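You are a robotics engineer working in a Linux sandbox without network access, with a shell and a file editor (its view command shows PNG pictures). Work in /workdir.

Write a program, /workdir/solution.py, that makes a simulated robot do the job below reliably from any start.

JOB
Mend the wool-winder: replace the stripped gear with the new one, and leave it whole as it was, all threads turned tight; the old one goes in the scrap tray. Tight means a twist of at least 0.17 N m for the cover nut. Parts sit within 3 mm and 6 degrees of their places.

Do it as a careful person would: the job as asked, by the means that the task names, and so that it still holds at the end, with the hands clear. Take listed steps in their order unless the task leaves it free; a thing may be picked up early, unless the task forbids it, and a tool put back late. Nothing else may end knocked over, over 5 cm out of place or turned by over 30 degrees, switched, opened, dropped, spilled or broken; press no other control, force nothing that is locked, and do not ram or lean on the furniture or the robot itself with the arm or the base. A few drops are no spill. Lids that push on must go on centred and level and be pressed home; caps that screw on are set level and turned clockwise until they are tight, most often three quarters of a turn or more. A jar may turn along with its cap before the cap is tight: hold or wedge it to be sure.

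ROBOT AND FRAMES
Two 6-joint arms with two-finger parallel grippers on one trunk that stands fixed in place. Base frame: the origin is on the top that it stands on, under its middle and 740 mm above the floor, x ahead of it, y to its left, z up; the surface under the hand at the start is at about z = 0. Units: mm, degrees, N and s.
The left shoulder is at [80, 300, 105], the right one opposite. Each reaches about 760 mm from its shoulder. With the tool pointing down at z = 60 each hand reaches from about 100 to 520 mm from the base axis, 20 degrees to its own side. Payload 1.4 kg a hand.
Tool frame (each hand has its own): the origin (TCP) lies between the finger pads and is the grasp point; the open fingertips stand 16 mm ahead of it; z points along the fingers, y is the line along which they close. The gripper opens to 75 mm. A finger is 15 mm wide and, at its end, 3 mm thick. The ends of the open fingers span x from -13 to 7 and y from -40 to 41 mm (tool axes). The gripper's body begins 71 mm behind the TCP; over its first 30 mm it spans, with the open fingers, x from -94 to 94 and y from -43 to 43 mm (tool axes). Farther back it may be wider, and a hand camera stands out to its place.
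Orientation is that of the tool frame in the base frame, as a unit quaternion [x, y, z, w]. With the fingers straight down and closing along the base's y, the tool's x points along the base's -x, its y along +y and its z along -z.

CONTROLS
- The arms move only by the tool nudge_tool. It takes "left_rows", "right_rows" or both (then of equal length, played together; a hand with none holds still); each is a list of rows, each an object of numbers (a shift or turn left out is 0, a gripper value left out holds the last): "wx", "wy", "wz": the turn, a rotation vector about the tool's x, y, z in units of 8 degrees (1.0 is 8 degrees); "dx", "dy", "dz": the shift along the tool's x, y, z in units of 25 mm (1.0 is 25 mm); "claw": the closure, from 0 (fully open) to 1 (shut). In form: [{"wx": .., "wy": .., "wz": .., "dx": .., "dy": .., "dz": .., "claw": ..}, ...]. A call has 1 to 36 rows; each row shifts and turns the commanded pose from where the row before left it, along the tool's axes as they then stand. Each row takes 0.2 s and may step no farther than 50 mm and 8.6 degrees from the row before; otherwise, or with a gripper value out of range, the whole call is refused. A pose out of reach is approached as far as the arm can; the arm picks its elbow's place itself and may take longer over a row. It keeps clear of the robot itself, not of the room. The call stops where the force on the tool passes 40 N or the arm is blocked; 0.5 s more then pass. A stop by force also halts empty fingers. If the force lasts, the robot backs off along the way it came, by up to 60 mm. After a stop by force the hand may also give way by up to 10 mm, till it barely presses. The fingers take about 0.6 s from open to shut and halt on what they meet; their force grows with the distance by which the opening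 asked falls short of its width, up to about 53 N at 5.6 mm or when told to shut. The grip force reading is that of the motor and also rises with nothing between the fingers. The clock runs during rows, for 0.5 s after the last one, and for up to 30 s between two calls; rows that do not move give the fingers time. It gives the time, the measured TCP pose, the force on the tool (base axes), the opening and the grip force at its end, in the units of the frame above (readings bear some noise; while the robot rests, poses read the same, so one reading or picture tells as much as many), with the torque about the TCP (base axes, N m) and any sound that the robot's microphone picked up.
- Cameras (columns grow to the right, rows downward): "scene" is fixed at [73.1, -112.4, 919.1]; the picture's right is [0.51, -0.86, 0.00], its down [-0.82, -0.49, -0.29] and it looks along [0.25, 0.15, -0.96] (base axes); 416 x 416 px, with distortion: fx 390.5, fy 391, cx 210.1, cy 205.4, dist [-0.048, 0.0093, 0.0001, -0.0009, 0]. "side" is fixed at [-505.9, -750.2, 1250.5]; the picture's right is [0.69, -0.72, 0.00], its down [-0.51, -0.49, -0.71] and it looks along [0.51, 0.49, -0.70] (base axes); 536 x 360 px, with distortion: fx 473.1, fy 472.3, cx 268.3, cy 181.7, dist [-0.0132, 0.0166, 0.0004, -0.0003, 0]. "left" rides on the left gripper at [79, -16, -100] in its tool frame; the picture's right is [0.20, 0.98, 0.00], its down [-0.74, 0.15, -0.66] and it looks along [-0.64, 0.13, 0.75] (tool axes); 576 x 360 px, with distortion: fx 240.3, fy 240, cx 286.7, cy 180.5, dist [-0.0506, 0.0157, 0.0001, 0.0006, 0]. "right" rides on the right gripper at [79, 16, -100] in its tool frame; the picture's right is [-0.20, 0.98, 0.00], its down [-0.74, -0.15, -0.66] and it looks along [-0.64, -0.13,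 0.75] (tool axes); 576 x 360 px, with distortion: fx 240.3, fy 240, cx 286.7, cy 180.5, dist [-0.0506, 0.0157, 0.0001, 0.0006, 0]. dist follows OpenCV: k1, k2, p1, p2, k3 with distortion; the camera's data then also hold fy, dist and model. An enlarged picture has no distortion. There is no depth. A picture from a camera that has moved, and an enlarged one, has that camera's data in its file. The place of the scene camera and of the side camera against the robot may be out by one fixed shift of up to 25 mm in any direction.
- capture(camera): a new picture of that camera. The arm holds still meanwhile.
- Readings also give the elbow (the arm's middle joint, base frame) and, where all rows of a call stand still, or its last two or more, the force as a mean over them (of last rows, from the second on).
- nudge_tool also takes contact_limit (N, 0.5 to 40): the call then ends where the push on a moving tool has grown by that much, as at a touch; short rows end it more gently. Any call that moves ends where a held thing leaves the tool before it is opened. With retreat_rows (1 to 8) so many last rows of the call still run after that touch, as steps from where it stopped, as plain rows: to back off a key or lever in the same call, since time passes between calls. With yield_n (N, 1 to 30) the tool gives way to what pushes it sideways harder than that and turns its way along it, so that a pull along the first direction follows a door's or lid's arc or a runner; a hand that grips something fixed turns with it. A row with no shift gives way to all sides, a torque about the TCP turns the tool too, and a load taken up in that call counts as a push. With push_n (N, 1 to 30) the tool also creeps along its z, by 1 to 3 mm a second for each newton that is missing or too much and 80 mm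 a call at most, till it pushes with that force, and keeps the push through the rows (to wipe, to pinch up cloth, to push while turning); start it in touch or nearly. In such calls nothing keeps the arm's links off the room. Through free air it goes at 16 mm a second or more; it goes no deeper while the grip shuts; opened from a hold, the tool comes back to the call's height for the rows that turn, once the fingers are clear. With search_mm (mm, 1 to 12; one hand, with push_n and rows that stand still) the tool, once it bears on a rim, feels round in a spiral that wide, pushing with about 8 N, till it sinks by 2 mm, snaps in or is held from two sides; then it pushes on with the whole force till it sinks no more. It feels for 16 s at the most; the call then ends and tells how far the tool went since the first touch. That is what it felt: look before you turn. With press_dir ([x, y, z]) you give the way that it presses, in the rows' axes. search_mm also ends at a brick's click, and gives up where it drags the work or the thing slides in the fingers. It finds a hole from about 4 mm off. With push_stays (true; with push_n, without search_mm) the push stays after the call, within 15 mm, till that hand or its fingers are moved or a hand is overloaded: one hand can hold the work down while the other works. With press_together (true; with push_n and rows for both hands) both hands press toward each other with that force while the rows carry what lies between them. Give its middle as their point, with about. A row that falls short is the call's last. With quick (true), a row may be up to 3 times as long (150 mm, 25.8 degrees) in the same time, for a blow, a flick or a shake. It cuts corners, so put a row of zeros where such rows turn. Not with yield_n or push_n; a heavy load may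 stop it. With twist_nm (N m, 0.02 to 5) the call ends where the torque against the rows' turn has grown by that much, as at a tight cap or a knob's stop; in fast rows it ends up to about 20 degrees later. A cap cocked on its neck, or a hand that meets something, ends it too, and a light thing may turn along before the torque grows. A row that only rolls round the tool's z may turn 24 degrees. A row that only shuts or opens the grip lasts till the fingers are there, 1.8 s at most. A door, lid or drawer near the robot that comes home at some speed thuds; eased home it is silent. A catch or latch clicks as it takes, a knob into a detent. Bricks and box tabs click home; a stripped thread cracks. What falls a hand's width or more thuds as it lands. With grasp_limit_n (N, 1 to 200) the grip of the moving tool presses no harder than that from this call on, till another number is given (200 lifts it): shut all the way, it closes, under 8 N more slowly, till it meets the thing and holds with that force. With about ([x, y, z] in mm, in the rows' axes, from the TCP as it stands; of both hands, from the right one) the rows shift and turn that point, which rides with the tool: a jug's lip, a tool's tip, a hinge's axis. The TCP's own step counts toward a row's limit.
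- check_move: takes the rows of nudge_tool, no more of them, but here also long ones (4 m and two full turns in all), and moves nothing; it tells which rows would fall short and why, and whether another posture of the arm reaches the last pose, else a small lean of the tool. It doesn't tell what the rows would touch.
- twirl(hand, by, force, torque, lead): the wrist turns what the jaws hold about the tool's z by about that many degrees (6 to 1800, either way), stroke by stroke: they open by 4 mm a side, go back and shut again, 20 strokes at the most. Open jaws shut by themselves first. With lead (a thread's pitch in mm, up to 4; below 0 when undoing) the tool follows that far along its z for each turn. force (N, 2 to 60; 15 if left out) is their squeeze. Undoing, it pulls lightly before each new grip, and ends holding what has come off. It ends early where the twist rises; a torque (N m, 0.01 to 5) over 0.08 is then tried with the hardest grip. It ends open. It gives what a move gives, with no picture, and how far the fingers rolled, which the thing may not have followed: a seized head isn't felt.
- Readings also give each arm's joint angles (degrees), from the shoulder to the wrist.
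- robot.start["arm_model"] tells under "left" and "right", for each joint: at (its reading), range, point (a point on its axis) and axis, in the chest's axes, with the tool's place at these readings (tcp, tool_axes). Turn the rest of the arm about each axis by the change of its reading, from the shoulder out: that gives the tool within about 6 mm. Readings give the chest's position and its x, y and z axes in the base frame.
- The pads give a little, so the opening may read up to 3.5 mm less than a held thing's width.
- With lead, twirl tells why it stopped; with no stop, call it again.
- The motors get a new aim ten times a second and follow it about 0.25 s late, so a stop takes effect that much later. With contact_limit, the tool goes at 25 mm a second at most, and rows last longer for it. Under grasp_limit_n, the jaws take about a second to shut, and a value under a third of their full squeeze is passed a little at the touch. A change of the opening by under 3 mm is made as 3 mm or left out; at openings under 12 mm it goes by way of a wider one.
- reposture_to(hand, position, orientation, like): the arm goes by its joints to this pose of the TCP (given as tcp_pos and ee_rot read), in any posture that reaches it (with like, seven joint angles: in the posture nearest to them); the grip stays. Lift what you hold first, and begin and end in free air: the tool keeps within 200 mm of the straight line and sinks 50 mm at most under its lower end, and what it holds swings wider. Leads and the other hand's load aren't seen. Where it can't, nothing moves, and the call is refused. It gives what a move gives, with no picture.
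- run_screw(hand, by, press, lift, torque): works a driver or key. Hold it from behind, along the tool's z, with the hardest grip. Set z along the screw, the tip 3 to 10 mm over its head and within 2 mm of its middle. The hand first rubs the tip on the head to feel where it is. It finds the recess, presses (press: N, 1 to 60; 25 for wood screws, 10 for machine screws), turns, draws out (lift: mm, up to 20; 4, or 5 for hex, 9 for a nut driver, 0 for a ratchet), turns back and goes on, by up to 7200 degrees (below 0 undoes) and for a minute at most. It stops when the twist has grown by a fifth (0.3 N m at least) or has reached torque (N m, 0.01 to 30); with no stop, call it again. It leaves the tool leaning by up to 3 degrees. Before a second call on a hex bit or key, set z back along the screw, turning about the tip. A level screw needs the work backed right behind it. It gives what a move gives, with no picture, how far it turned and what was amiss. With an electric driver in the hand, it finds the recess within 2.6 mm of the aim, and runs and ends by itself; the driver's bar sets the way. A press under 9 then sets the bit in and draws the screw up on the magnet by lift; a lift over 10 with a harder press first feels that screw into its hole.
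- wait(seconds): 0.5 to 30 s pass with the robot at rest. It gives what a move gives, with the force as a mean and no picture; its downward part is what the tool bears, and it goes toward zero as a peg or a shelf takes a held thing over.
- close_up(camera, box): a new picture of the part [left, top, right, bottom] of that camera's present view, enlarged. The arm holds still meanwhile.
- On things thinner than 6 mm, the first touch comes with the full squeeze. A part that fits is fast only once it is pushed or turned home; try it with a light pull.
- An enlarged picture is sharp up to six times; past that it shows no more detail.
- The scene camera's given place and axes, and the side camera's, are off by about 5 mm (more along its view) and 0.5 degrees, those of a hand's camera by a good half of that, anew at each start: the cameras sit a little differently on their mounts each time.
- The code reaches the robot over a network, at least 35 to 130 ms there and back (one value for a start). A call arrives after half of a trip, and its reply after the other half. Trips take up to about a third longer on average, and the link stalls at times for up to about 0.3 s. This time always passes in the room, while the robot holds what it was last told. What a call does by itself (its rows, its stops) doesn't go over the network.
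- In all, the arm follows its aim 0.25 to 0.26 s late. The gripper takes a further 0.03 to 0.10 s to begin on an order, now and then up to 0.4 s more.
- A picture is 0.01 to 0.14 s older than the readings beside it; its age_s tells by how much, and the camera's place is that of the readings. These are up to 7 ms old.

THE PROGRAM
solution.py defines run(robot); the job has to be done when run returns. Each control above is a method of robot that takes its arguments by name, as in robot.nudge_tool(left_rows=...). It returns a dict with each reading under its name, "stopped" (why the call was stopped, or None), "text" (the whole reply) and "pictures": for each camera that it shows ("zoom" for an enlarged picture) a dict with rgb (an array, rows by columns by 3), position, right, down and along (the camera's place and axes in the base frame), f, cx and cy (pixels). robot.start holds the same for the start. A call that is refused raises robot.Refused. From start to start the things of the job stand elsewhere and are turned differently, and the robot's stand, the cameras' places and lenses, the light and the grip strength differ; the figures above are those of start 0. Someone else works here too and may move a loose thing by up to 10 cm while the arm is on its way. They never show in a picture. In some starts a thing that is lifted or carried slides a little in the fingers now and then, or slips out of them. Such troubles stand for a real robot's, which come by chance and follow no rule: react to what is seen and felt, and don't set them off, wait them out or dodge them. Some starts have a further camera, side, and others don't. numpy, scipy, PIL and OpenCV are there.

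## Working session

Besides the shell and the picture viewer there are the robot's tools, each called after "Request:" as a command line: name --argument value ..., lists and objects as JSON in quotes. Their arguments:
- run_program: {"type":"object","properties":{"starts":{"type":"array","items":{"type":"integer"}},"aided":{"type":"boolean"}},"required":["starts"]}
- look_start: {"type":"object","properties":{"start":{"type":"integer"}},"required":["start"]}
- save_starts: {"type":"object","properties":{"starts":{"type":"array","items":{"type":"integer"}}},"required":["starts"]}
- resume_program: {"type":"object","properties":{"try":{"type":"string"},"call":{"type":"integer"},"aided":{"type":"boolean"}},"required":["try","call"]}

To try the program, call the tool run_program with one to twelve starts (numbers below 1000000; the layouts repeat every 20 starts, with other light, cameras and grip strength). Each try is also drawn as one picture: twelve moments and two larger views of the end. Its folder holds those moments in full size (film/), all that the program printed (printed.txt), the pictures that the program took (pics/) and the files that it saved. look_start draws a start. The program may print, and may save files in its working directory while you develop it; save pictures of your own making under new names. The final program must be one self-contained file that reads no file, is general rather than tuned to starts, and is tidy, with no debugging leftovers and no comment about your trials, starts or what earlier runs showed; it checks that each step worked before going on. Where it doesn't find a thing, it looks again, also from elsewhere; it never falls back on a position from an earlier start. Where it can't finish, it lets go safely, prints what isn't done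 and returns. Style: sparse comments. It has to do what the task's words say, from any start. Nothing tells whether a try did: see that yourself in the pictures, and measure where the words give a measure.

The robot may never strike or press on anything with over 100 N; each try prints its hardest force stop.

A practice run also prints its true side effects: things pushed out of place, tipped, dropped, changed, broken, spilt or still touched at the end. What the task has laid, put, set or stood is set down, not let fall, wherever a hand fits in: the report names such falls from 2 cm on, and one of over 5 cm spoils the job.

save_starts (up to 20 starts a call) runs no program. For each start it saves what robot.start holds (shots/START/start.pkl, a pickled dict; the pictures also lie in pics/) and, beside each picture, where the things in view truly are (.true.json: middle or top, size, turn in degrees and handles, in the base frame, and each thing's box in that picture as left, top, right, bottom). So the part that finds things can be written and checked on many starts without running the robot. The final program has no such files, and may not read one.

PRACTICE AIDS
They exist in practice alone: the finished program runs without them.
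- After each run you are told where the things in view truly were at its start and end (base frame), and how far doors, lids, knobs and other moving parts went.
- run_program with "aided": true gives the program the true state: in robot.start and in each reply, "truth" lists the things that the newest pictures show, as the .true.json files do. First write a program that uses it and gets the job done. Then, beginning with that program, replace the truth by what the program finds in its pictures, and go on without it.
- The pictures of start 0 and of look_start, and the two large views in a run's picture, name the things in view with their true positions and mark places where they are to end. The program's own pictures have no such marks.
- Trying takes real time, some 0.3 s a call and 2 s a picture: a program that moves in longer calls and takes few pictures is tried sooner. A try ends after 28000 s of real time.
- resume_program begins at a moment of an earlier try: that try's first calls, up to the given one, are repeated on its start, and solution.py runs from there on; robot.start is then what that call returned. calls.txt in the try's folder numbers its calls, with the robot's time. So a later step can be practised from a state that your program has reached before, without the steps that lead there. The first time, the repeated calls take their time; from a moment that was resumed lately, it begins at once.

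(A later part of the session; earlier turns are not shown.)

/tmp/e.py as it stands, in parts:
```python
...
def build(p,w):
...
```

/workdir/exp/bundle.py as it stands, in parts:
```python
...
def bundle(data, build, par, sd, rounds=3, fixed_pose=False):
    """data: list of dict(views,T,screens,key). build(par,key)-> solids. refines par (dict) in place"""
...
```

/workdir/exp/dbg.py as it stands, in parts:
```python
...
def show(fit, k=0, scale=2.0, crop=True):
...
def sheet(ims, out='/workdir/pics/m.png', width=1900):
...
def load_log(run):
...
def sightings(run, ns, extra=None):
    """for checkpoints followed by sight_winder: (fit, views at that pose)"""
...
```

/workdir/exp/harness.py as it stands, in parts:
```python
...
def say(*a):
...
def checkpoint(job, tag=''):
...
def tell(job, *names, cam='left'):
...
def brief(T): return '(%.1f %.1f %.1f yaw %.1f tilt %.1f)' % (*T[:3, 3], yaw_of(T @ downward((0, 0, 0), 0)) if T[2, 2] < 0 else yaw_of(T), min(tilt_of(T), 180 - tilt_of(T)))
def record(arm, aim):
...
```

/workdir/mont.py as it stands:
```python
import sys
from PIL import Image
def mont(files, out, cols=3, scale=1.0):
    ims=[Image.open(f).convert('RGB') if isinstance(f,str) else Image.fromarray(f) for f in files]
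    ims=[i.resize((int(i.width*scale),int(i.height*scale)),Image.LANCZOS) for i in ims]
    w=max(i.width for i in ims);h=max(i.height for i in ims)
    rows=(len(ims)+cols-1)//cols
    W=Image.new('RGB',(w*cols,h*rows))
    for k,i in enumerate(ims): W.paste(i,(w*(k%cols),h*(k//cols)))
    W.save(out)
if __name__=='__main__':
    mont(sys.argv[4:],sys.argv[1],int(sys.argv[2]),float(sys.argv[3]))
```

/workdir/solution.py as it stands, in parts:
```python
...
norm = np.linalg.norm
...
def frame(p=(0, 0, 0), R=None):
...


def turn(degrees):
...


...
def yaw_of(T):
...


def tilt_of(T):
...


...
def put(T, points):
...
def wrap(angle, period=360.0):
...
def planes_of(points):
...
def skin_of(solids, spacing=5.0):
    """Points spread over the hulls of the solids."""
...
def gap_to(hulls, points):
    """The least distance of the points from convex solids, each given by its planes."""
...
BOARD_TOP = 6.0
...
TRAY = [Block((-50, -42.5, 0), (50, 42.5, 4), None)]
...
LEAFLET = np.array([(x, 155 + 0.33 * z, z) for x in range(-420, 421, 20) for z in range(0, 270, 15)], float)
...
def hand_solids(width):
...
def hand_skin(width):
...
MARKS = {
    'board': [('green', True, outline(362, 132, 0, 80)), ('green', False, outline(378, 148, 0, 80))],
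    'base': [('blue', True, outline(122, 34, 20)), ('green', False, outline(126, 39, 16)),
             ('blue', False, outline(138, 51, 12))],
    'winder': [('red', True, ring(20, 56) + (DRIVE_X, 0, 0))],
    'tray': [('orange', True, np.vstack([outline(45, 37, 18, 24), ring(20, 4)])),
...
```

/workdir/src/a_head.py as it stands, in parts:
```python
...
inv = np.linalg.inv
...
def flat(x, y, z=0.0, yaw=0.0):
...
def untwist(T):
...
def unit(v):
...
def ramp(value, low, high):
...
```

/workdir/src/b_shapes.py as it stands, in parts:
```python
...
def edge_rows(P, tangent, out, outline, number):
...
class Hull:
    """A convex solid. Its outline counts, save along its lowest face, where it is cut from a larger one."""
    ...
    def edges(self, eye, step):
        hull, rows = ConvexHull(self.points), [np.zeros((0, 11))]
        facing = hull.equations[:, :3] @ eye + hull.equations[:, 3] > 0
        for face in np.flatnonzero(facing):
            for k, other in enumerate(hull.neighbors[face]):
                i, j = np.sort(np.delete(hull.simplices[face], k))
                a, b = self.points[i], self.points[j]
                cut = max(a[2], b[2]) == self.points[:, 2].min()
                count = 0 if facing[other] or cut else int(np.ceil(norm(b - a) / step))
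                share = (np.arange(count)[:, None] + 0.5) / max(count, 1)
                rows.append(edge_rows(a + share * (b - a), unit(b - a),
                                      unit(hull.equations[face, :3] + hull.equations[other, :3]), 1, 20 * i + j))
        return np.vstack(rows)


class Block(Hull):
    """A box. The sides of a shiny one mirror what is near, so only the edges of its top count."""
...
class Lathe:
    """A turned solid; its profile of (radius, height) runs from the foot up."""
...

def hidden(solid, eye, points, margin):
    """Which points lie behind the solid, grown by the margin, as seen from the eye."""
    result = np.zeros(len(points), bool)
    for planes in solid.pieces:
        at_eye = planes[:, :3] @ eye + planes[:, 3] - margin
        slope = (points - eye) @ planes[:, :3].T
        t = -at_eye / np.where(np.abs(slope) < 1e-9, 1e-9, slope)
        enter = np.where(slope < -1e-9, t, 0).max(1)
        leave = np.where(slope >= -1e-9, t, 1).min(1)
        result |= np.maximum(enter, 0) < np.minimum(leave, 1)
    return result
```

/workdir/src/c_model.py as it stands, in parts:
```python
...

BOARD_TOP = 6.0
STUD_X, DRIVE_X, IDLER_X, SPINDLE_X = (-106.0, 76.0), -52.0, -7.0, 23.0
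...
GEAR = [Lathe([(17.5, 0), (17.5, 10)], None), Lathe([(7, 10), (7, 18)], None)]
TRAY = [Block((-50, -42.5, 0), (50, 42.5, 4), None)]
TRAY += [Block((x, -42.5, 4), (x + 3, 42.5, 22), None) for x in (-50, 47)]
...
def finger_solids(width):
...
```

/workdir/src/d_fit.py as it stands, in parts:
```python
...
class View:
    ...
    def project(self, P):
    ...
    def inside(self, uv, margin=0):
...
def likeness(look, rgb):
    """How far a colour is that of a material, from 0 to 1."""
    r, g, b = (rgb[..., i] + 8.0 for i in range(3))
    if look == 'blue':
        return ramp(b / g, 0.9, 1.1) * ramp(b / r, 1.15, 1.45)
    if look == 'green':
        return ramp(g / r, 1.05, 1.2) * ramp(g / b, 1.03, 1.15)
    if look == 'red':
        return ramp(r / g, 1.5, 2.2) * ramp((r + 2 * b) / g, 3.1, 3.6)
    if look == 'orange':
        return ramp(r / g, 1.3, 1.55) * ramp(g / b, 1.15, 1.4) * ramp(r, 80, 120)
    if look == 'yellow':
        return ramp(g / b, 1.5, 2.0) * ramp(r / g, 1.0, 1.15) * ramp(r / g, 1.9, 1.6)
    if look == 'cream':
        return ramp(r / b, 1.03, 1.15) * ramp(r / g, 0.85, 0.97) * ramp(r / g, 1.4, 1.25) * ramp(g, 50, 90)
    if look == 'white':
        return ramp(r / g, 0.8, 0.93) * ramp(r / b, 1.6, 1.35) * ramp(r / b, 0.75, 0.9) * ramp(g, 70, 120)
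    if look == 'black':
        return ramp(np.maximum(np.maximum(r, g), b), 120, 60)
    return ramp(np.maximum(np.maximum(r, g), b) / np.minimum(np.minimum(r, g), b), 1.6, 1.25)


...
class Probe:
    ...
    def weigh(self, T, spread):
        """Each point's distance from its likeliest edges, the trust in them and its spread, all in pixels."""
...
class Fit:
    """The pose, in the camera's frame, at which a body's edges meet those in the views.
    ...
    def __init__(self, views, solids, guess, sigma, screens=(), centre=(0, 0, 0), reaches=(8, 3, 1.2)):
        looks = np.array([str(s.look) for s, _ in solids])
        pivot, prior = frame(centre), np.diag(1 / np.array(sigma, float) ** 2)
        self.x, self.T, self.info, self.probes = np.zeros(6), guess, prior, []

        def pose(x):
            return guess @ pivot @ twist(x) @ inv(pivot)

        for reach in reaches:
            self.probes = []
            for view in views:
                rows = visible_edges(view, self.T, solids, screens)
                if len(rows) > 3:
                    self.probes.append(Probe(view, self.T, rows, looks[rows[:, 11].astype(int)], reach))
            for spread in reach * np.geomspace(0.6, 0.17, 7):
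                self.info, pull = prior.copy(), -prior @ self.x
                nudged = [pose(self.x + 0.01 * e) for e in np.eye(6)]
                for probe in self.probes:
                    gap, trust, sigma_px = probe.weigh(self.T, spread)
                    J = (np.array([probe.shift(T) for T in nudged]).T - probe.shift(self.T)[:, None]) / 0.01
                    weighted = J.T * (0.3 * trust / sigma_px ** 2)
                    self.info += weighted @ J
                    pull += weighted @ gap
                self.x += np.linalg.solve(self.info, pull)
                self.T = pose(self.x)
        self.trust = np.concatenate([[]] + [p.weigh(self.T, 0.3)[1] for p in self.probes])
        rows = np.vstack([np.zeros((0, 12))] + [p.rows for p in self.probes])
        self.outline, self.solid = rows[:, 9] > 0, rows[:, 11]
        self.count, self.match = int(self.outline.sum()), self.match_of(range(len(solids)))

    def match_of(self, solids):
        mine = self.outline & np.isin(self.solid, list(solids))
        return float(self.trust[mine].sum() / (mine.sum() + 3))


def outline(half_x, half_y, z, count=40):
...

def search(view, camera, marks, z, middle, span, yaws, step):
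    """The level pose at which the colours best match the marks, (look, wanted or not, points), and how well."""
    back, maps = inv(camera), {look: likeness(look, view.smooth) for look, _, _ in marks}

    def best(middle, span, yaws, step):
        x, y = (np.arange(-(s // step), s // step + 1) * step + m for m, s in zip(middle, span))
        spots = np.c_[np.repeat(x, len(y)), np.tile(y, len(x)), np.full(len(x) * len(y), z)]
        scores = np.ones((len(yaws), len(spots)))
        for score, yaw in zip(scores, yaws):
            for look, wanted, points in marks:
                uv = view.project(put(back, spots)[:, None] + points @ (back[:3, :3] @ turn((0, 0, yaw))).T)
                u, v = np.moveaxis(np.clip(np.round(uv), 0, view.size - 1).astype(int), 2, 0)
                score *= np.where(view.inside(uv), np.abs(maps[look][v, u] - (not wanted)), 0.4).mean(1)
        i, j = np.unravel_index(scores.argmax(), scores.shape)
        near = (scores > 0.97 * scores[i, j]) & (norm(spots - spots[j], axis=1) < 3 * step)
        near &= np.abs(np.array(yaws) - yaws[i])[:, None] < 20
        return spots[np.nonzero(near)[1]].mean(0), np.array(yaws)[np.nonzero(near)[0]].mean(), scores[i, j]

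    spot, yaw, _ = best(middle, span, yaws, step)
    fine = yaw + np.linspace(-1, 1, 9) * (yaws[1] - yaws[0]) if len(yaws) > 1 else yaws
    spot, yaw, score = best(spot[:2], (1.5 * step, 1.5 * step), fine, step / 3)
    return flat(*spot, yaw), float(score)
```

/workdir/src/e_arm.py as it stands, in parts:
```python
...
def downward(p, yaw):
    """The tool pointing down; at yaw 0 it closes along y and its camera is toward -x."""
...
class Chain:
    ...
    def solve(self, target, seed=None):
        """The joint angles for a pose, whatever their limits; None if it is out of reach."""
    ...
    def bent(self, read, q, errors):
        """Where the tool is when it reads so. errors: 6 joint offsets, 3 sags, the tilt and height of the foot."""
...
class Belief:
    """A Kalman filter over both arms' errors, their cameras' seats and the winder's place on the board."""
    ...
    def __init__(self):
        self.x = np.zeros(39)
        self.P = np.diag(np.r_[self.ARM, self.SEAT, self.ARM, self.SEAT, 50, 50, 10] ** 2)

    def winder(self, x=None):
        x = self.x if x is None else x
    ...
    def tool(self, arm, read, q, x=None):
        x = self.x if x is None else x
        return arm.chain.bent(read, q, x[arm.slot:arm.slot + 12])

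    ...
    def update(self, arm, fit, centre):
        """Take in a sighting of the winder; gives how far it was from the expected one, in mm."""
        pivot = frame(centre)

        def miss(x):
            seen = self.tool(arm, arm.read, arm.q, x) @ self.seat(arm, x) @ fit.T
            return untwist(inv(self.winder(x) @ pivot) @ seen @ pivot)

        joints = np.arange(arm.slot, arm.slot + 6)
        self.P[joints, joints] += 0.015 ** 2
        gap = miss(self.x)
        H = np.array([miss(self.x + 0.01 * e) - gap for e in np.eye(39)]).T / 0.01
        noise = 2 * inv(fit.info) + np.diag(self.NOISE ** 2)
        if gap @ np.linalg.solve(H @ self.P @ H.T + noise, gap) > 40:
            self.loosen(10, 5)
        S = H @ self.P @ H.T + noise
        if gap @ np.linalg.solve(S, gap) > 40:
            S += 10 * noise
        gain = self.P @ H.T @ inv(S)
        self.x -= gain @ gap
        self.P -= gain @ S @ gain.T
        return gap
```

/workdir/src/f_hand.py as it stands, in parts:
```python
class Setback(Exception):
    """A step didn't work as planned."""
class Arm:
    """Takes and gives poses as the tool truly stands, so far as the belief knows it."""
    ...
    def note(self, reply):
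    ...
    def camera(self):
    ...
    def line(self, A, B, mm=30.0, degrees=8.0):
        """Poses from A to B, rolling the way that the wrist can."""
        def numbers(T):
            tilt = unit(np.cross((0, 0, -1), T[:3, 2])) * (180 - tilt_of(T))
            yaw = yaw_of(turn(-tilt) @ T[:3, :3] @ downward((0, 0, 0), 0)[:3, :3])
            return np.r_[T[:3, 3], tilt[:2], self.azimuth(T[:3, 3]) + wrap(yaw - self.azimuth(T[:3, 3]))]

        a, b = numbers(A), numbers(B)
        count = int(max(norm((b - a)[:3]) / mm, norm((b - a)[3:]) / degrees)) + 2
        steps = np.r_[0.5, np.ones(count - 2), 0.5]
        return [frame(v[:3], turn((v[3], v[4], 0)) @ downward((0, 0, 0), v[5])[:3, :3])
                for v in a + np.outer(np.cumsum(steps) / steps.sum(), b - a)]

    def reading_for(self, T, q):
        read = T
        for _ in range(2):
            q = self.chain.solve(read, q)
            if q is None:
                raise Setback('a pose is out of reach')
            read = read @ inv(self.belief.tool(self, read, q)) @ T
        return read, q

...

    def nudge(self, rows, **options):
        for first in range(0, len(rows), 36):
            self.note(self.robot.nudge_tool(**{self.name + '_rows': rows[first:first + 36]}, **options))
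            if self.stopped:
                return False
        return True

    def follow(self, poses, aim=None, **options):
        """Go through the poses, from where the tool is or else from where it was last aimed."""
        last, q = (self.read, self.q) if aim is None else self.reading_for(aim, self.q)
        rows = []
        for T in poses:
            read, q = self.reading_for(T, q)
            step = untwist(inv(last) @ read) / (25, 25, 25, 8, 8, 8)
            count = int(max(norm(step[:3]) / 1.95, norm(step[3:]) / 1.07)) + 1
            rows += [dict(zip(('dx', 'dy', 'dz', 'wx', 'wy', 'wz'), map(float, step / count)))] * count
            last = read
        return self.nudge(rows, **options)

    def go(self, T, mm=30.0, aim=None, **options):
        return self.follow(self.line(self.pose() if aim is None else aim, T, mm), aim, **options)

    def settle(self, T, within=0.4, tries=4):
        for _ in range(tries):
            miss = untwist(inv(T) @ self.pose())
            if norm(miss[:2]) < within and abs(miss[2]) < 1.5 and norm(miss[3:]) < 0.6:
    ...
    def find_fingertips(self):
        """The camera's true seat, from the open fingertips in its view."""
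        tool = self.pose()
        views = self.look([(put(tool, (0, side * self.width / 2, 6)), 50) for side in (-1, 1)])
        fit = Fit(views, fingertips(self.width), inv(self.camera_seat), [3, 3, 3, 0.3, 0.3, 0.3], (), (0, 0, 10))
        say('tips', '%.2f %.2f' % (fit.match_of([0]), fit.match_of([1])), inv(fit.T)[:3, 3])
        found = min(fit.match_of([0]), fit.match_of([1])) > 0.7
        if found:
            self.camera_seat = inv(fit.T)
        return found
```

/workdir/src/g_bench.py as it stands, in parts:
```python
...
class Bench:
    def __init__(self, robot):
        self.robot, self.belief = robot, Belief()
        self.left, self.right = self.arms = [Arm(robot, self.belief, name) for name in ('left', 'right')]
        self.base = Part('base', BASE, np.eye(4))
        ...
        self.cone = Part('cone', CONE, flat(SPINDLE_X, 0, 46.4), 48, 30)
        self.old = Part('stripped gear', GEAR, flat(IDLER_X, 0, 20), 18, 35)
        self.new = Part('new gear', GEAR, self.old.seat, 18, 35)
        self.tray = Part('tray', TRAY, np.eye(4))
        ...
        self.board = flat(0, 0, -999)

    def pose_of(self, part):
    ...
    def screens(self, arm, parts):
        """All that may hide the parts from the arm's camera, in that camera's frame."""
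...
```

```bash
cd /workdir && python3 - <<'E'
import re
p='src/b_shapes.py'; s=open(p).read()
s=s.replace('''def hidden(solid''','''class Teeth(Lathe):
    """A toothed disc with one tooth toward +x."""

    def __init__(self, count, root, tip, height, look):
        super().__init__([(tip, 0), (tip, height)], look)
        a = (np.arange(count)[:, None] + (-0.3, -0.12, 0.12, 0.3)).ravel() * 2 * np.pi / count
        self.corners = np.c_[np.cos(a), np.sin(a), 0 * a] * np.tile((root, tip, tip, root), count)[:, None]

    def edges(self, eye, step):
        following, up = np.roll(self.corners, -1, 0), np.array([0, 0, 1.0])
        P, along = (self.corners + following) / 2, unit(following - self.corners)
        out = np.cross(along, up)
        facing, near = (out * (eye - P)).sum(1) > 0, unit(P) @ unit(eye[:2].tolist() + [0.0])
        foot = facing & (near > 0.7)
        return np.vstack([edge_rows(P + self.profile[-1, 1] * up, along, out, ~facing & (near < 0), 0),
                          edge_rows(P[foot], along[foot], out[foot], 1, 1)])


def prism(sides, profile, look):
    a = np.arange(sides) * 2 * np.pi / sides
    return Hull(np.vstack([np.c_[r * np.cos(a), r * np.sin(a), np.full(sides, z)] for r, z in profile]), look)


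def hidden(solid''')
s=s.replace("unit(eye[:2].tolist() + [0.0])","unit(eye * (1, 1, 0))").replace("20 * i + j","50 * i + j")
open(p,'w').write(s)
p='src/c_model.py'; s=open(p).read()
a=s.index('BOARD_TOP'); b=s.index('TRAY = [')
s=s[:a]+'''BOARD_TOP, COVER_FOOT, NUT_FOOT, HUB_TOP, STUD_TOP, PIN_TOP = 6.0, 39.4, 44.4, 56.4, 54.5, 37.5
STUD_X, DRIVE_X, IDLER_X, SPINDLE_X = (-106.1, 76.0), -52.1, -7.15, 22.85

BASE = [Block((-129.8, -42.4, 6), (129.8, 42.4, 19.65), 'blue', shiny=True),
        Lathe([(1.8, 20), (1.8, 82)], None, (122, 30.5)), Block((119.5, 22, 81), (124.5, 38, 97), None),
        Lathe([(28.3, 20), (28.3, 30)], None, (DRIVE_X, 0)), Lathe([(13.2, 20), (13.2, 30)], None, (SPINDLE_X, 0)),
        Lathe([(3, 20), (3, PIN_TOP - 1), (2, PIN_TOP)], 'metal', (IDLER_X, 0), False)]
BASE += [Lathe(profile, look, (x, 0), False) for x in (DRIVE_X, SPINDLE_X) for profile, look in (
    ([(9, 30), (9, 37.5)], None), ([(6.95, 38), (6.95, HUB_TOP - 1), (6, HUB_TOP)], 'black'))]
BASE += [Lathe(profile, look, (x, 0), False) for x in STUD_X for profile, look in (
    ([(8, 20), (8, 38)], None), ([(8, 39.5), (8, 39.6)], 'metal'),
    ([(2.85, 39.6), (2.85, STUD_TOP - 1), (2, STUD_TOP)], 'metal'))]
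COVER = [Block((-106.95, -19.9, 0), (106.95, 19.9, 5), 'metal', shiny=True),
         Block((-3.7, -15.8, 5), (5.7, 15.8, 19), 'black', 1.0)]
NUT = [prism(10, [(10.3, 0), (12.5, 2.6), (12.5, 15), (10.4, 18)], 'black')]
WHEEL = [Lathe([(26, 0), (27, 1), (27, 12), (25, 14)], 'red'),
         Lathe([(5.2, 14), (5.2, 36), (4, 37.6)], 'wood', (-18, 0), False)]
CONE = [Lathe([(25, 0), (25, 4.2), (17.1, 4.2), (13.75, 71.5), (11, 76)], 'cream')]
OLD_GEAR, NEW_GEAR = ([Teeth(24, 16.1, 19.2, 10, look), Lathe([(8, 10), (8, 17.2), (7.2, 18), (3.3, 18), (3.3, 17)], look)]
                      for look in ('yellow', 'white'))
'''+s[b:]
open(p,'w').write(s)
p='src/d_fit.py'; s=open(p).read()
s=s.replace('''    if look == 'white':''','''    if look == 'wood':
        return ramp(r / b, 1.25, 1.5) * ramp(r / g, 1.05, 1.15) * ramp(r / g, 1.9, 1.6)
    if look == 'white':''')
open(p,'w').write(s)
E
cat > /tmp/a.py <<'E'
exec(open('/workdir/exp/dbg.py').read().replace("GEAR", "GEAR"))
E
sed -i "s/Part('stripped gear', GEAR/Part('stripped gear', OLD_GEAR/; s/Part('new gear', GEAR/Part('new gear', NEW_GEAR/" src/g_bench.py
cat > /tmp/a.py <<'E'
exec(open('/workdir/exp/dbg.py').read()); exec(open('/workdir/exp/bundle.py').read())
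I = np.eye(4); data = []; ims = []
for run, ns in (('009_start0', (215, 500)), ('009_start12', (207, 429)), ('009_start19', (196, 477))):
    for job, views in sightings(run, ns):
        arm = job.left; nut = arm.held
        guess = inv(arm.camera()) @ job.pose_of(nut); sc = [(s, inv(arm.camera()) @ arm.pose()) for s in finger_solids(24)]
        fits = [Fit(views[1:], [(NUT[0], I)], guess @ flat(0, 0, 0, y), [2, 2, 2, 1, 1, 6], sc, (0, 0, 9), (3, 1.5, .8)) for y in (-12, 0, 12)]
        f = max(fits, key=lambda f: f.match)
        print(run, ['%.2f' % g.match for g in fits], f.count, untwist(inv(guess) @ f.T), np.sqrt(np.diag(inv(f.info))))
        data.append(dict(views=views[1:], T=f.T, screens=sc, key=0, sigma=[2, 2, 2, .5, .5, 6], centre=(0, 0, 9))); ims.append(show(f, 0, 1, False))
S = sightings('010_start0', (545, 553, 561, 569, 576, 584, 590))
for job, views in S:
    arm = job.left
    for nut in job.nuts:
        guess = inv(arm.camera()) @ job.pose_of(nut); sc = job.screens(arm, [nut])
        vs = [v for v in views[1:] if v.inside(v.project(guess[:3, 3]), 30)]
        if not vs: continue
        fits = [Fit(vs, [(NUT[0], I)], guess @ flat(0, 0, 0, y), [2, 2, 1, .5, .5, 6], sc, (0, 0, 9), (4, 1.5, .8)) for y in (-12, 0, 12)]
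        f = max(fits, key=lambda f: f.match)
        if f.count < 10: continue
        print(['%.2f' % g.match for g in fits], f.count, untwist(inv(guess) @ f.T), np.sqrt(np.diag(inv(f.info))))
        data.append(dict(views=vs, T=f.T, screens=sc, key=0, sigma=[2, 2, 1, .5, .5, 6], centre=(0, 0, 9))); ims.append(show(f, 0, 3, True))
for job, views in S[:3]:
    arm = job.left; guess = inv(arm.camera()) @ job.pose_of(job.old); job.base.solids = BASE
    fits = [Fit(views[4:5], [(s, I) for s in OLD_GEAR], guess @ flat(0, 0, 0, y), [2, 2, 2, 1, 1, 4], job.screens(arm, [job.old]), (0, 0, 9), (3, 1.5, .8)) for y in (-5, 0, 5)]
    f = max(fits, key=lambda f: f.match); print('gear', ['%.2f' % g.match for g in fits], f.count, untwist(inv(guess) @ f.T), np.sqrt(np.diag(inv(f.info)))); ims.append(show(f, 0, 1.5))
sheet(ims)
E
python3 /tmp/a.py
```

```text
009_start0 ['0.84', '0.85', '0.80'] 52 [-1.14  0.15 -0.9   0.01 -0.03 -2.56] [0.7  0.19 1.3  0.94 0.94 1.11]
009_start0 ['0.85', '0.79', '0.84'] 47 [ -0.52   0.19  -0.05   0.08   0.05 -15.9 ] [0.59 0.29 1.15 0.93 0.95 1.17]
009_start12 ['0.79', '0.84', '0.84'] 52 [-1.15  0.14 -0.55  0.07  0.02 10.31] [0.67 0.08 1.17 0.94 0.95 1.14]
009_start12 ['0.83', '0.85', '0.83'] 47 [-0.31  0.06 -0.58 -0.03 -0.08  0.22] [0.75 0.19 1.32 0.95 0.95 1.2 ]
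009_start19 ['0.85', '0.86', '0.79'] 46 [-0.31  0.18 -0.04  0.06  0.03 -3.55] [0.69 0.21 1.33 0.95 0.96 1.2 ]
009_start19 ['0.79', '0.84', '0.85'] 46 [-0.57  0.21  0.01  0.01  0.03 11.75] [0.69 0.09 1.29 0.95 0.96 1.14]
['0.73', '0.69', '0.76'] 41 [ 0.56 -0.06 -0.23  0.01 -0.02 20.23] [0.41 0.61 0.81 0.49 0.48 1.98]
['0.78', '0.78', '0.70'] 45 [-2.41  0.93 -0.26 -0.04  0.09 -5.93] [0.23 0.65 0.71 0.5  0.48 2.09]
['0.75', '0.71', '0.75'] 33 [-0.14  0.35 -0.38 -0.02 -0.03 17.78] [0.32 0.86 0.78 0.5  0.47 2.05]
['0.78', '0.79', '0.76'] 28 [-1.78  0.04 -0.2  -0.01  0.01 -0.96] [0.36 0.8  0.88 0.5  0.5  4.03]
['0.78', '0.79', '0.80'] 28 [-0.92 -0.33 -0.08 -0.01  0.02 14.09] [0.36 0.75 0.9  0.5  0.5  4.43]
gear ['0.59', '0.46', '0.58'] 112 [-0.06  0.69 -0.25  1.09 -0.91 -7.29] [0.17 0.24 0.47 0.36 0.39 0.27]
gear ['0.57', '0.46', '0.57'] 101 [-1.48  1.47 -0.37  1.1   0.67 -7.29] [0.18 0.25 0.49 0.36 0.38 0.25]
gear ['0.62', '0.48', '0.62'] 119 [-0.04 -0.18  0.06 -0.66 -1.19  7.31] [0.27 0.13 0.48 0.34 0.35 0.24]
```

View /workdir/pics/m.png

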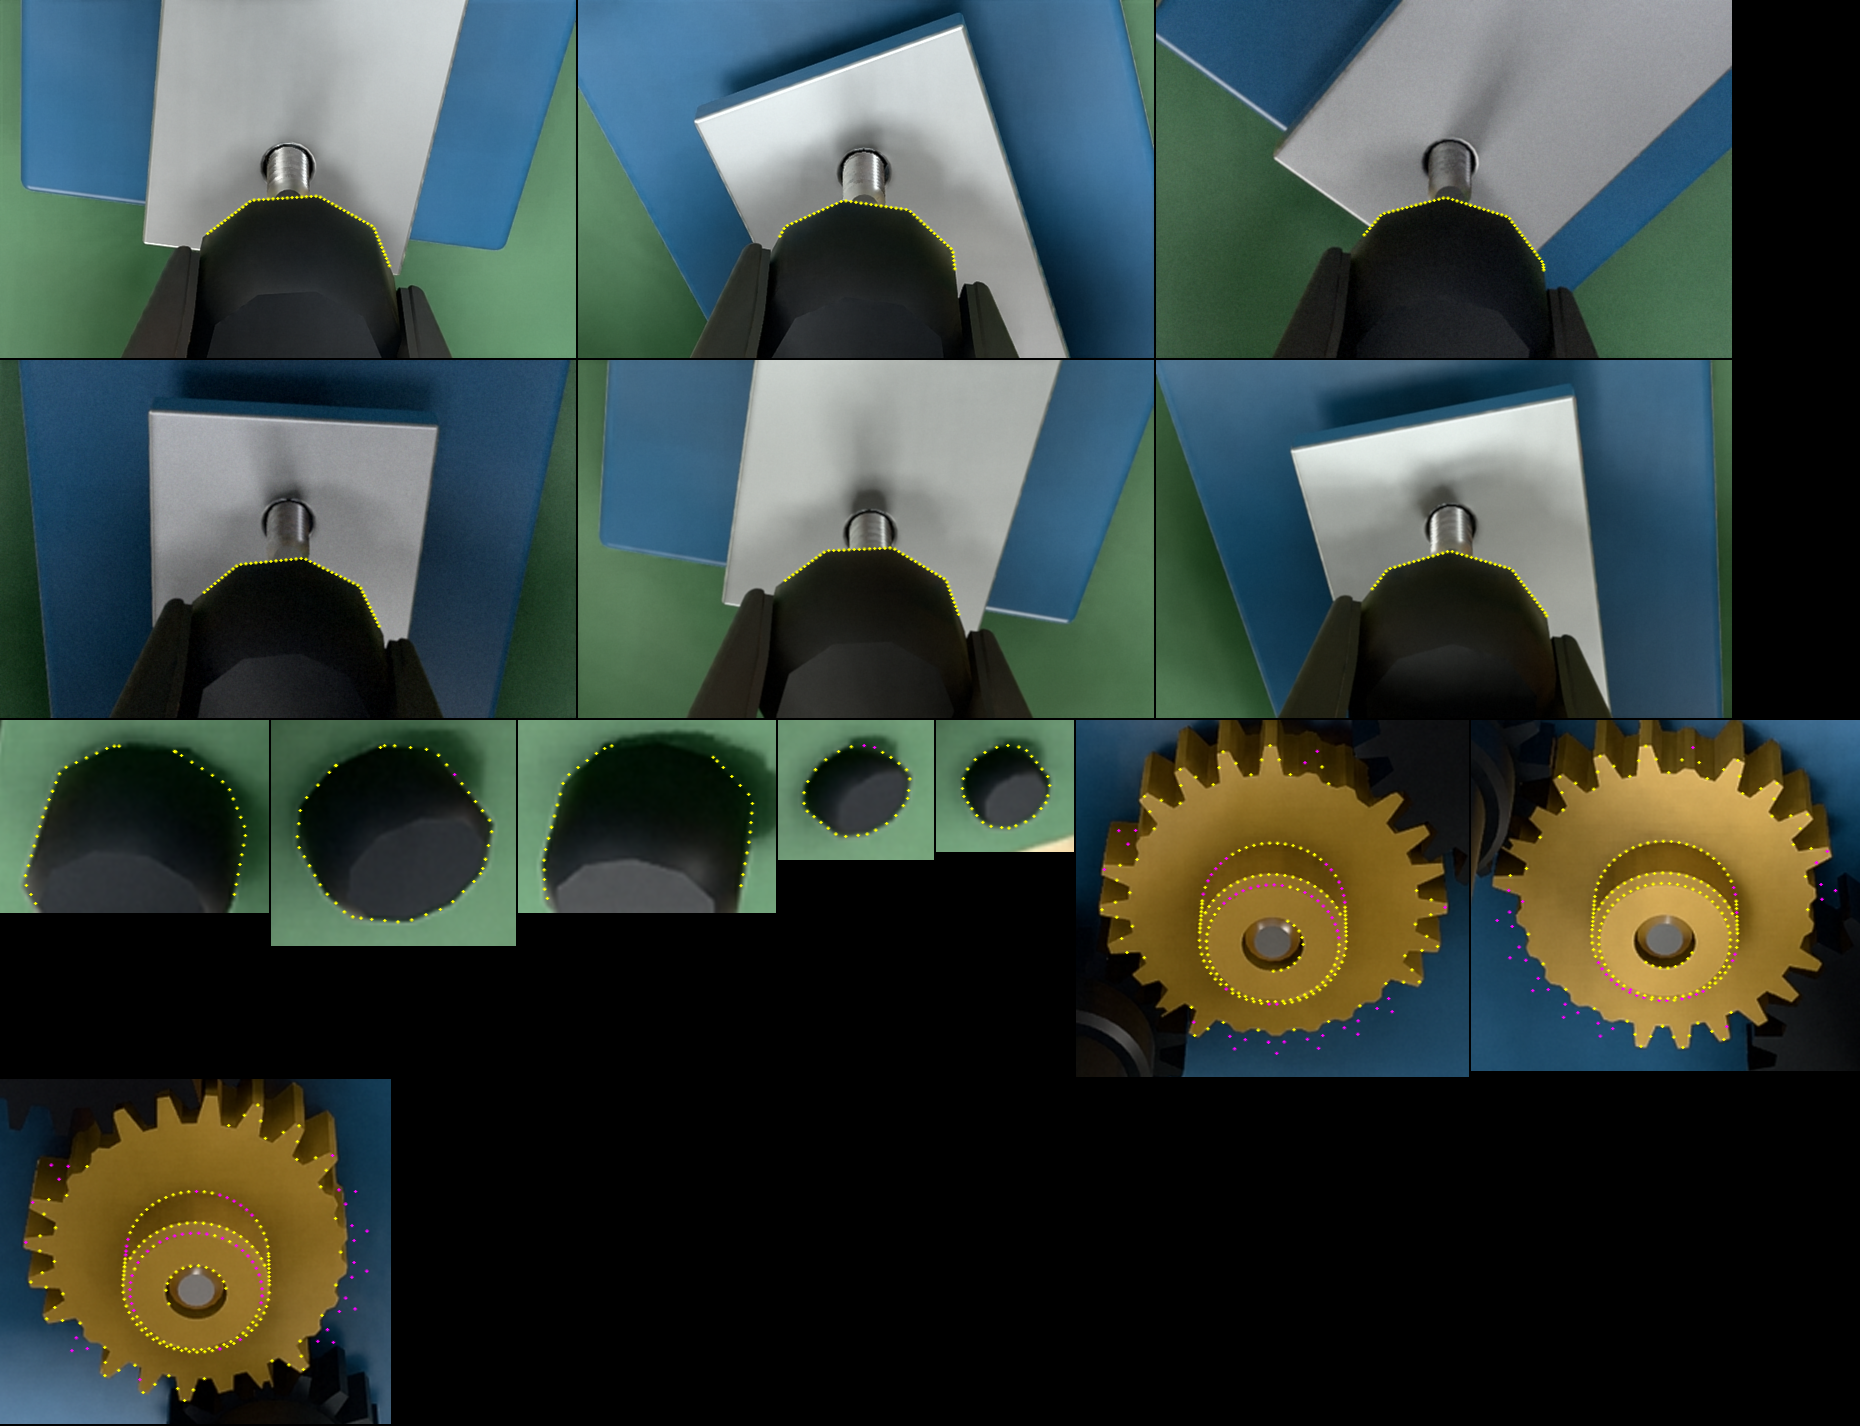

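```bash
cd /workdir && cat > /tmp/a.py <<'E'
exec(open('/workdir/exp/dbg.py').read())
L = load_log('009_start12')
for l in L[46:56]:
    r = l['rep']
    if l['name'] == 'nudge_tool': print(l['n'], len(l['kw'].get('left_rows', [])), r['left_tcp_pos'], r['right_tcp_pos'], r['left_joint angles'], [x for x in r['text'].split('\n') if not x.startswith(('left_', 'right_', 'chest', 'time'))][:3])
print(L[48]['rep'].keys())
E
python3 /tmp/a.py | cut -c1-600; python3 mont.py pics/m.png 2 1.6 runs/009_start12/film/0[12]_*.png
```

```text
48 2 [334.9, 164.0, 112.4] [321.5, 78.6, 38.9] [22.6, 16.0, 0.0, 89.2, 74.6, 89.8, 25.6] ["left joints allow a turn about the tool's z of: [50.0, 0.0]"]
49 6 [334.7, 164.0, 107.7] [321.5, 78.7, 38.9] [22.6, 15.9, 0.0, 90.3, 73.5, 89.8, 25.7] ['left hand out of reach, approached as far as the arm can: row 3 (row 3: the arm would meet the other arm; short by 3.0 mm and 0.0 degrees)', "left joints allow a turn about the tool's z of: [60.0, 0.0]"]
50 1 [334.6, 164.0, 107.7] [321.5, 78.7, 38.9] [22.6, 15.9, 0.0, 90.3, 73.5, 89.8, 25.7] ['left hand out of reach, approached as far as the arm can: row 1 (row 1: the arm would meet the other arm; short by 15.0 mm and 0.0 degrees)', "left joints allow a turn about the tool's z of: [60.0, 0.0]"]
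51 1 [334.6, 164.0, 107.7] [321.6, 78.7, 38.9] [22.6, 15.9, 0.0, 90.3, 73.5, 89.8, 25.7] ['left hand out of reach, approached as far as the arm can: row 1 (row 1: the arm would meet the other arm; short by 15.0 mm and 0.0 degrees)', "left joints allow a turn about the tool's z of: [60.0, 0.0]"]
52 1 [334.6, 164.0, 107.7] [321.6, 78.7, 38.9] [22.6, 15.9, 0.0, 90.3, 73.5, 89.8, 25.7] ['left hand out of reach, approached as far as the arm can: row 1 (row 1: the arm would meet the other arm; short by 15.0 mm and 0.0 degrees)', "left joints allow a turn about the tool's z of: [60.0, 0.0]"]
53 1 [334.6, 164.0, 107.7] [321.6, 78.7, 38.9] [22.6, 15.9, 0.0, 90.3, 73.5, 89.8, 25.7] ['left hand out of reach, approached as far as the arm can: row 1 (row 1: the arm would meet the other arm; short by 15.0 mm and 0.0 degrees)', "left joints allow a turn about the tool's z of: [60.0, 0.0]"]
54 1 [334.9, 162.9, 107.7] [321.7, 78.8, 38.9] [22.8, 16.1, 0.0, 90.1, 73.6, 89.8, 25.7] ["left joints allow a turn about the tool's z of: [60.0, 0.0]"]
55 3 [335.4, 163.2, 108.8] [321.7, 78.8, 38.9] [22.8, 16.1, 0.0, 89.8, 73.8, 89.8, 25.7] ["left joints allow a turn about the tool's z of: [60.0, 0.0]"]
dict_keys(['stopped', 'text', 'time_s', 'left_tcp_pos', 'left_ee_rot', 'left_force', 'left_wrist_torque', 'left_grip_width', 'left_grasp_force', 'left_joint angles', 'left_elbow', 'right_tcp_pos', 'right_ee_rot', 'right_force', 'right_wrist_torque', 'right_grip_width', 'right_grasp_force', 'right_joint angles', 'right_elbow', "left joints allow a turn about the tool's z of", 'chest position', 'chest axes', 'truth', 'pictures'])
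```

```bash
cd /workdir
cat > build.sh <<'E'
#!/bin/bash
# build.sh            -> final solution.py ;  build.sh exp/x.py -> dev build
cd /workdir
if [ -z "$1" ]; then cat src/[a-z]_*.py | grep -Ev '^\s*(say|record|checkpoint|tell)\(' | python3 -c "import sys; print(sys.stdin.read().rstrip())" > solution.py
else cat src/[a-z]_*.py exp/harness.py "$@" > solution.py; fi
python3 -m py_compile solution.py && rm -rf __pycache__
E
python3 - <<'E'
p='src/d_fit.py'; s=open(p).read()
s=s.replace('''        self.count, self.match = int(self.outline.sum()), self.match_of(range(len(solids)))

    def match_of(self, solids):
        mine = self.outline & np.isin(self.solid, list(solids))
        return float(self.trust[mine].sum() / (mine.sum() + 3))
''','''        self.count = int(self.outline.sum())
        self.match = min(self.match_of(self.outline), self.match_of(np.abs(rows[:, 3]) < 0.99))

    def match_of(self, chosen):
        chosen = chosen & self.outline
        return float(self.trust[chosen].sum() / (chosen.sum() + 3))
''')
s=s.replace('''def search(view, camera, marks, z, middle, span, yaws, step):
    """The level pose at which the colours best match the marks, (look, wanted or not, points), and how well."""
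    back, maps = inv(camera), {look: likeness(look, view.smooth) for look, _, _ in marks}
''','''def search(view, camera, marks, z, middle, span, yaws, step, screens=()):
    """The level pose at which the colours best match the marks, (look, wanted or not, points), and how well."""
    back, maps = inv(camera), {look: likeness(look, view.smooth) for look, _, _ in marks}
    for (solid, T), look in product(screens, maps):
        P = put(T, solid.points)
        if solid.look in (None, look) and P[:, 2].min() > 5:
            cv2.fillConvexPoly(maps[look], cv2.convexHull(np.int32(np.clip(view.project(P), -9999, 9999))), 0.3)
''')
open(p,'w').write(s)
p='src/f_hand.py'; s=open(p).read()
s=s.replace("""fit.match_of([0]), fit.match_of([1])), inv""","""fit.match_of(fit.solid == 0), fit.match_of(fit.solid == 1)), inv""")
s=s.replace("min(fit.match_of([0]), fit.match_of([1])) > 0.7","min(fit.match_of(fit.solid == side) for side in (0, 1)) > 0.7")
a=s.index("        def numbers(T):"); b=s.index("    def reading_for")
s=s[:a]+'''        def numbers(T):
            tilt = unit(np.cross((0, 0, -1), T[:3, 2])) * (180 - tilt_of(T))
            yaw = yaw_of(turn(-tilt) @ T[:3, :3] @ downward((0, 0, 0), 0)[:3, :3])
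            azimuth = self.azimuth(T[:3, 3])
            return np.r_[azimuth, norm(T[:2, 3] - self.foot), T[2, 3], tilt[:2], azimuth + wrap(yaw - azimuth)]

        def pose(azimuth, radius, z, tilt_x, tilt_y, yaw):
            return frame(put(flat(*self.foot, z, azimuth), (radius, 0, 0)),
                         turn((tilt_x, tilt_y, 0)) @ downward((0, 0, 0), yaw)[:3, :3])

        a, b = numbers(A), numbers(B)
        count = int(max(norm((B - A)[:3, 3]) / mm, norm((b - a)[3:]) / degrees)) + 2
        steps = np.r_[0.5, np.ones(count - 2), 0.5]
        return [pose(*v) for v in a + np.outer(np.cumsum(steps) / steps.sum(), b - a)]

'''+s[b:]
s=s.replace('''"""Poses from A to B, rolling the way that the wrist can."""''','''"""Poses from A to B, swinging round the arm's foot and rolling the way that the wrist can."""''')
a=s.index("    def nudge("); b=s.index("    def go(")
s=s[:a]+'''    def nudge(self, rows, **options):
        for first in range(0, len(rows), 36):
            self.note(self.robot.nudge_tool(**{self.name + '_rows': rows[first:first + 36]}, **options))
            if self.held and self.width < self.held.width - 5:
                raise Setback(f'the {self.held.name} has slipped out')
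            if self.stopped:
                return False
        return True

    def rows(self, poses, aim=None, split=True):
        """Rows through the poses, from where the tool is or else from where it was last aimed."""
        last, q = (self.read, self.q) if aim is None else self.reading_for(aim, self.q)
        rows = []
        for T in poses:
            read, q = self.reading_for(T, q)
            step = untwist(inv(last) @ read) / (25, 25, 25, 8, 8, 8)
            count = int(split * max(norm(step[:3]) / 1.95, norm(step[3:]) / 1.07)) + 1
            rows += [dict(zip(('dx', 'dy', 'dz', 'wx', 'wy', 'wz'), map(float, step / count)))] * count
            last = read
        return rows

    def follow(self, poses, aim=None, **options):
        return self.nudge(self.rows(poses, aim), **options)

'''+s[b:]
open(p,'w').write(s)
p='src/e_arm.py'; s=open(p).read()
s=s.replace('''        self.P = np.diag(np.r_[self.ARM, self.SEAT, self.ARM, self.SEAT, 50, 50, 10] ** 2)
''','''        self.P = np.diag(np.r_[self.ARM, self.SEAT, self.ARM, self.SEAT, 50, 50, 10] ** 2)
        self.play = {'left': np.zeros(3), 'right': np.zeros(3)}
''')
s=s.replace("        return arm.chain.bent(read, q, x[arm.slot:arm.slot + 12])","        return frame(self.play[arm.name]) @ arm.chain.bent(read, q, x[arm.slot:arm.slot + 12])")
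s=s.replace('''"""Take in a sighting of the winder; gives how far it was from the expected one, in mm."""
        pivot = frame(centre)
''','''"""Take in a sighting of the winder. What stays unexplained counts as play, till the next one."""
        pivot = frame(centre)
        self.play[arm.name] = np.zeros(3)
''')
s=s.replace('''        self.P -= gain @ S @ gain.T
        return gap
''','''        self.P -= gain @ S @ gain.T
        self.play[arm.name] = -self.winder()[:3, :3] @ (self.NOISE ** 2 * np.linalg.solve(noise, miss(self.x)))[:3]
        say('   winder', arm.name, '%.2f' % fit.match, fit.count, gap, 'play', self.play[arm.name], brief(self.winder()))
''')
open(p,'w').write(s)
E
cat > src/g_bench.py <<'E'
# ---------------------------------------------------------------- the bench

class Part:
    """T is its pose in the frame of its holder: the winder, an arm or, with None, the bench.

    It is gripped across its width with the TCP at the height grip, goes onto a peg that ends at the height peg,
    and looks the same after a turn by period.
    """

    def __init__(self, name, solids, seat, grip=0.0, width=0.0, peg=0.0, period=360):
        self.name, self.solids, self.seat, self.grip, self.width = name, solids, seat, grip, width
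        self.peg, self.period, self.holder, self.T = peg, period, 'winder', seat
        self.skin, self.hulls = skin_of(solids), [planes_of(solid.points) for solid in solids]
        self.height, self.half = self.skin[:, 2].max(), np.abs(self.skin[:, :2]).max(0)
        look = solids[0].look
        body = skin_of([solid for solid in solids if solid.look == look])
        inner = (0.85 * body + 0.15 * body.mean(0))[::len(body) // 50 + 1]
        self.marks = [(look, True, inner), (look, False, outline(*self.half + 6 + 0.5 * body[0, 2], body[0, 2] / 2, 24))]


class Bench:
    """Where everything is, and the looks that keep it known."""

    def __init__(self, robot):
        self.robot, self.belief = robot, Belief()
        self.left, self.right = self.arms = [Arm(robot, self.belief, name) for name in ('left', 'right')]
        self.base = Part('base', BASE, np.eye(4))
        self.cover = Part('cover', COVER, flat(np.mean(STUD_X), 0, COVER_FOOT), 22.5, 9.5, HUB_TOP)
        self.nuts = [Part('cover nut', NUT, flat(x, 0, NUT_FOOT), 21, 24, STUD_TOP, 36) for x in STUD_X]
        self.wheel = Part('hand wheel', WHEEL, flat(DRIVE_X, 0, 46.4), 17.5, 53.5, HUB_TOP)
        self.cone = Part('cone', CONE, flat(SPINDLE_X, 0, 46.4), 48, 29, HUB_TOP)
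        self.old, self.new = (Part(name, solids, flat(IDLER_X, 0, 20, 7.5), 27.2, 15.5, PIN_TOP, 15)
                              for name, solids in (('stripped gear', OLD_GEAR), ('new gear', NEW_GEAR)))
        self.tray = Part('tray', TRAY, np.eye(4))
        self.parts = [self.base, self.cover, *self.nuts, self.wheel, self.cone, self.old, self.new, self.tray]
        self.new.holder = self.tray.holder = None
        self.board = flat(0, 0, -999)

    def pose_of(self, part):
        if part.holder is None:
            return part.T
        return (self.belief.winder() if part.holder == 'winder' else part.holder.pose()) @ part.T

    def assign(self, part, holder, T=None):
        """Note the part's holder, and its pose in the base frame if that has changed."""
        T = self.pose_of(part) if T is None else T
        for arm in self.arms:
            arm.held = part if arm is holder else None if arm.held is part else arm.held
        part.holder, part.T = holder, np.eye(4)
        part.T = inv(self.pose_of(part)) @ T

    def obstacles(self, arm, skip=()):
        points = [put(self.pose_of(part), part.skin) for part in self.parts
                  if part not in skip and part.holder is not arm]
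        points += [put(other.pose(), hand_skin(round(other.width))) for other in self.arms if other is not arm]
        return np.vstack(points + [put(self.board, LEAFLET)])

    @staticmethod
    def clearance(points, poses, width, load=None, most=20.0):
        """How near the hand, and a part that it holds, comes to the points."""
        hulls, least = [solid.pieces[0] for solid in hand_solids(round(width))], most
        for T in poses:
            local = (points - T[:3, 3]) @ T[:3, :3]
            near = local[local[:, 2] < 16 + most]
            near = near[(np.abs(near[:, :2]) < (100 + most, 70 + most)).all(1)]
            least = min(least, gap_to(hulls, near))
            if load:
                near = put(inv(load.T), local)
                least = min(least, gap_to(load.hulls, near[near[:, 2] > -most]))
        return least

    def screens(self, arm, parts):
        """All that may hide the parts from the arm's camera, in that camera's frame."""
        back = inv(arm.camera())
        found = [(solid, back @ self.pose_of(part)) for part in self.parts if part not in parts
                 for solid in part.solids]
        return found + [(solid, back @ other.pose()) for other in self.arms
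                        for solid in finger_solids(round(other.width))]

    def sight_winder(self, arm, rough=False):
        """Bring the belief up to date from the hand's camera; False if that doesn't show the winder."""
        winder = self.belief.winder()
        parts = [part for part in self.parts if part.holder == 'winder']
        solids = [(solid, part.T) for part in parts for solid in part.solids]
        centre = np.clip(put(inv(winder), arm.pose()[:3, 3]), (-110, -40, 40), (110, 40, 40))
        views = arm.look([(put(winder, (x, 0, 30)), 100) for x in (-95, -10, 85)])
        screens, fits = self.screens(arm, parts), []
        for span in (0, 20, 130)[rough:]:
            guess = inv(arm.camera()) @ winder
            if span:
                found, _ = search(views[0], arm.camera(), MARKS['base'], 0, winder[:2, 3], (span, span),
                                  yaw_of(winder) + np.linspace(-1, 1, 13) * (6 + span / 4), 3 + span / 20)
                guess = Fit(views[:1], solids, inv(arm.camera()) @ found, [10, 10, 10, 5, 5, 5], screens, centre,
                            (16, 8, 3)).T
            fits.append(Fit(views, solids, guess, [3, 3, 3, 1, 1, 1], screens, centre, (5, 2, 1)))
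            if fits[-1].match > 0.68:
                break
        fit = max(fits, key=lambda fit: fit.match)
        say('   winder tries', ['%.2f' % f.match for f in fits], fit.count) if len(fits) > 1 else 0
        seen = fit.match > 0.55 and fit.count > 150
        if seen:
            self.belief.update(arm, fit, centre)
        return seen

    def sight(self, arm, part, sigma=(3, 3, 3, 0.7, 0.7, 5)):
        """Bring a part's pose up to date from enlarged views; False if it isn't near where it was thought."""
        T, middle = self.pose_of(part), part.height / 2
        spots = [(x, 0, 5) for x in (-80, 0, 80)] if part is self.cover else [(0, 0, middle)]
        views = arm.look([(put(T, spot), 10 + 2 * np.hypot(part.half[1], middle)) for spot in spots], False)
        solids, screens = [(solid, np.eye(4)) for solid in part.solids], self.screens(arm, [part])
        phases = (0, -part.period / 3, part.period / 3) if part.period < 360 else (0,)
        fits = [Fit(views, solids, inv(arm.camera()) @ T @ flat(0, 0, 0, yaw), sigma, screens, (0, 0, middle),
                    (4, 1.8, 0.8)) for yaw in phases]
        fit = max(fits, key=lambda fit: fit.match + 0.03 * (fit is fits[0]))
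        say('   sight', self.robot.n, part.name, '%.2f' % fit.match, fit.count, untwist(inv(T) @ arm.camera() @ fit.T), brief(arm.camera() @ fit.T))
        keep_fit(self, arm, part, fit)
        seen = fit.match > 0.45 and fit.count > 20
        if seen:
            self.assign(part, part.holder, arm.camera() @ fit.T)
        return seen

    def spot(self, arm, part, view, span):
        """Seek a loose part in the hand's view, that far round its last place."""
        last = part.T
        yaws = yaw_of(last) + (np.linspace(-1, 1, 13) * (6 + span / 3) if part is self.cover else np.zeros(1))
        part.T, score = search(view, arm.camera(), part.marks, BOARD_TOP, last[:2, 3], (span, span), yaws, 4,
                               self.screens(arm, [part]))
        say('   spot', part.name, span, '%.2f' % score, brief(part.T), 'was', brief(last))
        if score > 0.25 and self.sight(arm, part, (5, 5, 5, 1, 1, 8)):
            return True
        part.T = last
        return False


E
sed -i 's/(say|record|checkpoint|tell)/(say|record|checkpoint|tell|keep_fit)/' build.sh
cat >> exp/harness.py <<'E'
def keep_fit(job, arm, part, fit):
    if globals().get('OFFLINE'): return
    with open('fits.pkl', 'ab') as f:
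        pickle.dump(dict(n=job.robot.n, name=part.name, holder=getattr(part.holder, 'name', part.holder), T=fit.T, guess=inv(arm.camera()) @ job.pose_of(part), views=len(fit.probes), camera=arm.camera(),
             tools=[(a.pose(), a.width) for a in job.arms], poses=[job.pose_of(p) for p in job.parts], index=job.parts.index(part), match=fit.match,
             dots=[(p.view.project(put(fit.T, p.rows[:, :3])), p.weigh(fit.T, 0.3)[1]) for p in fit.probes]), f)
E
```

```text
(no output)
```

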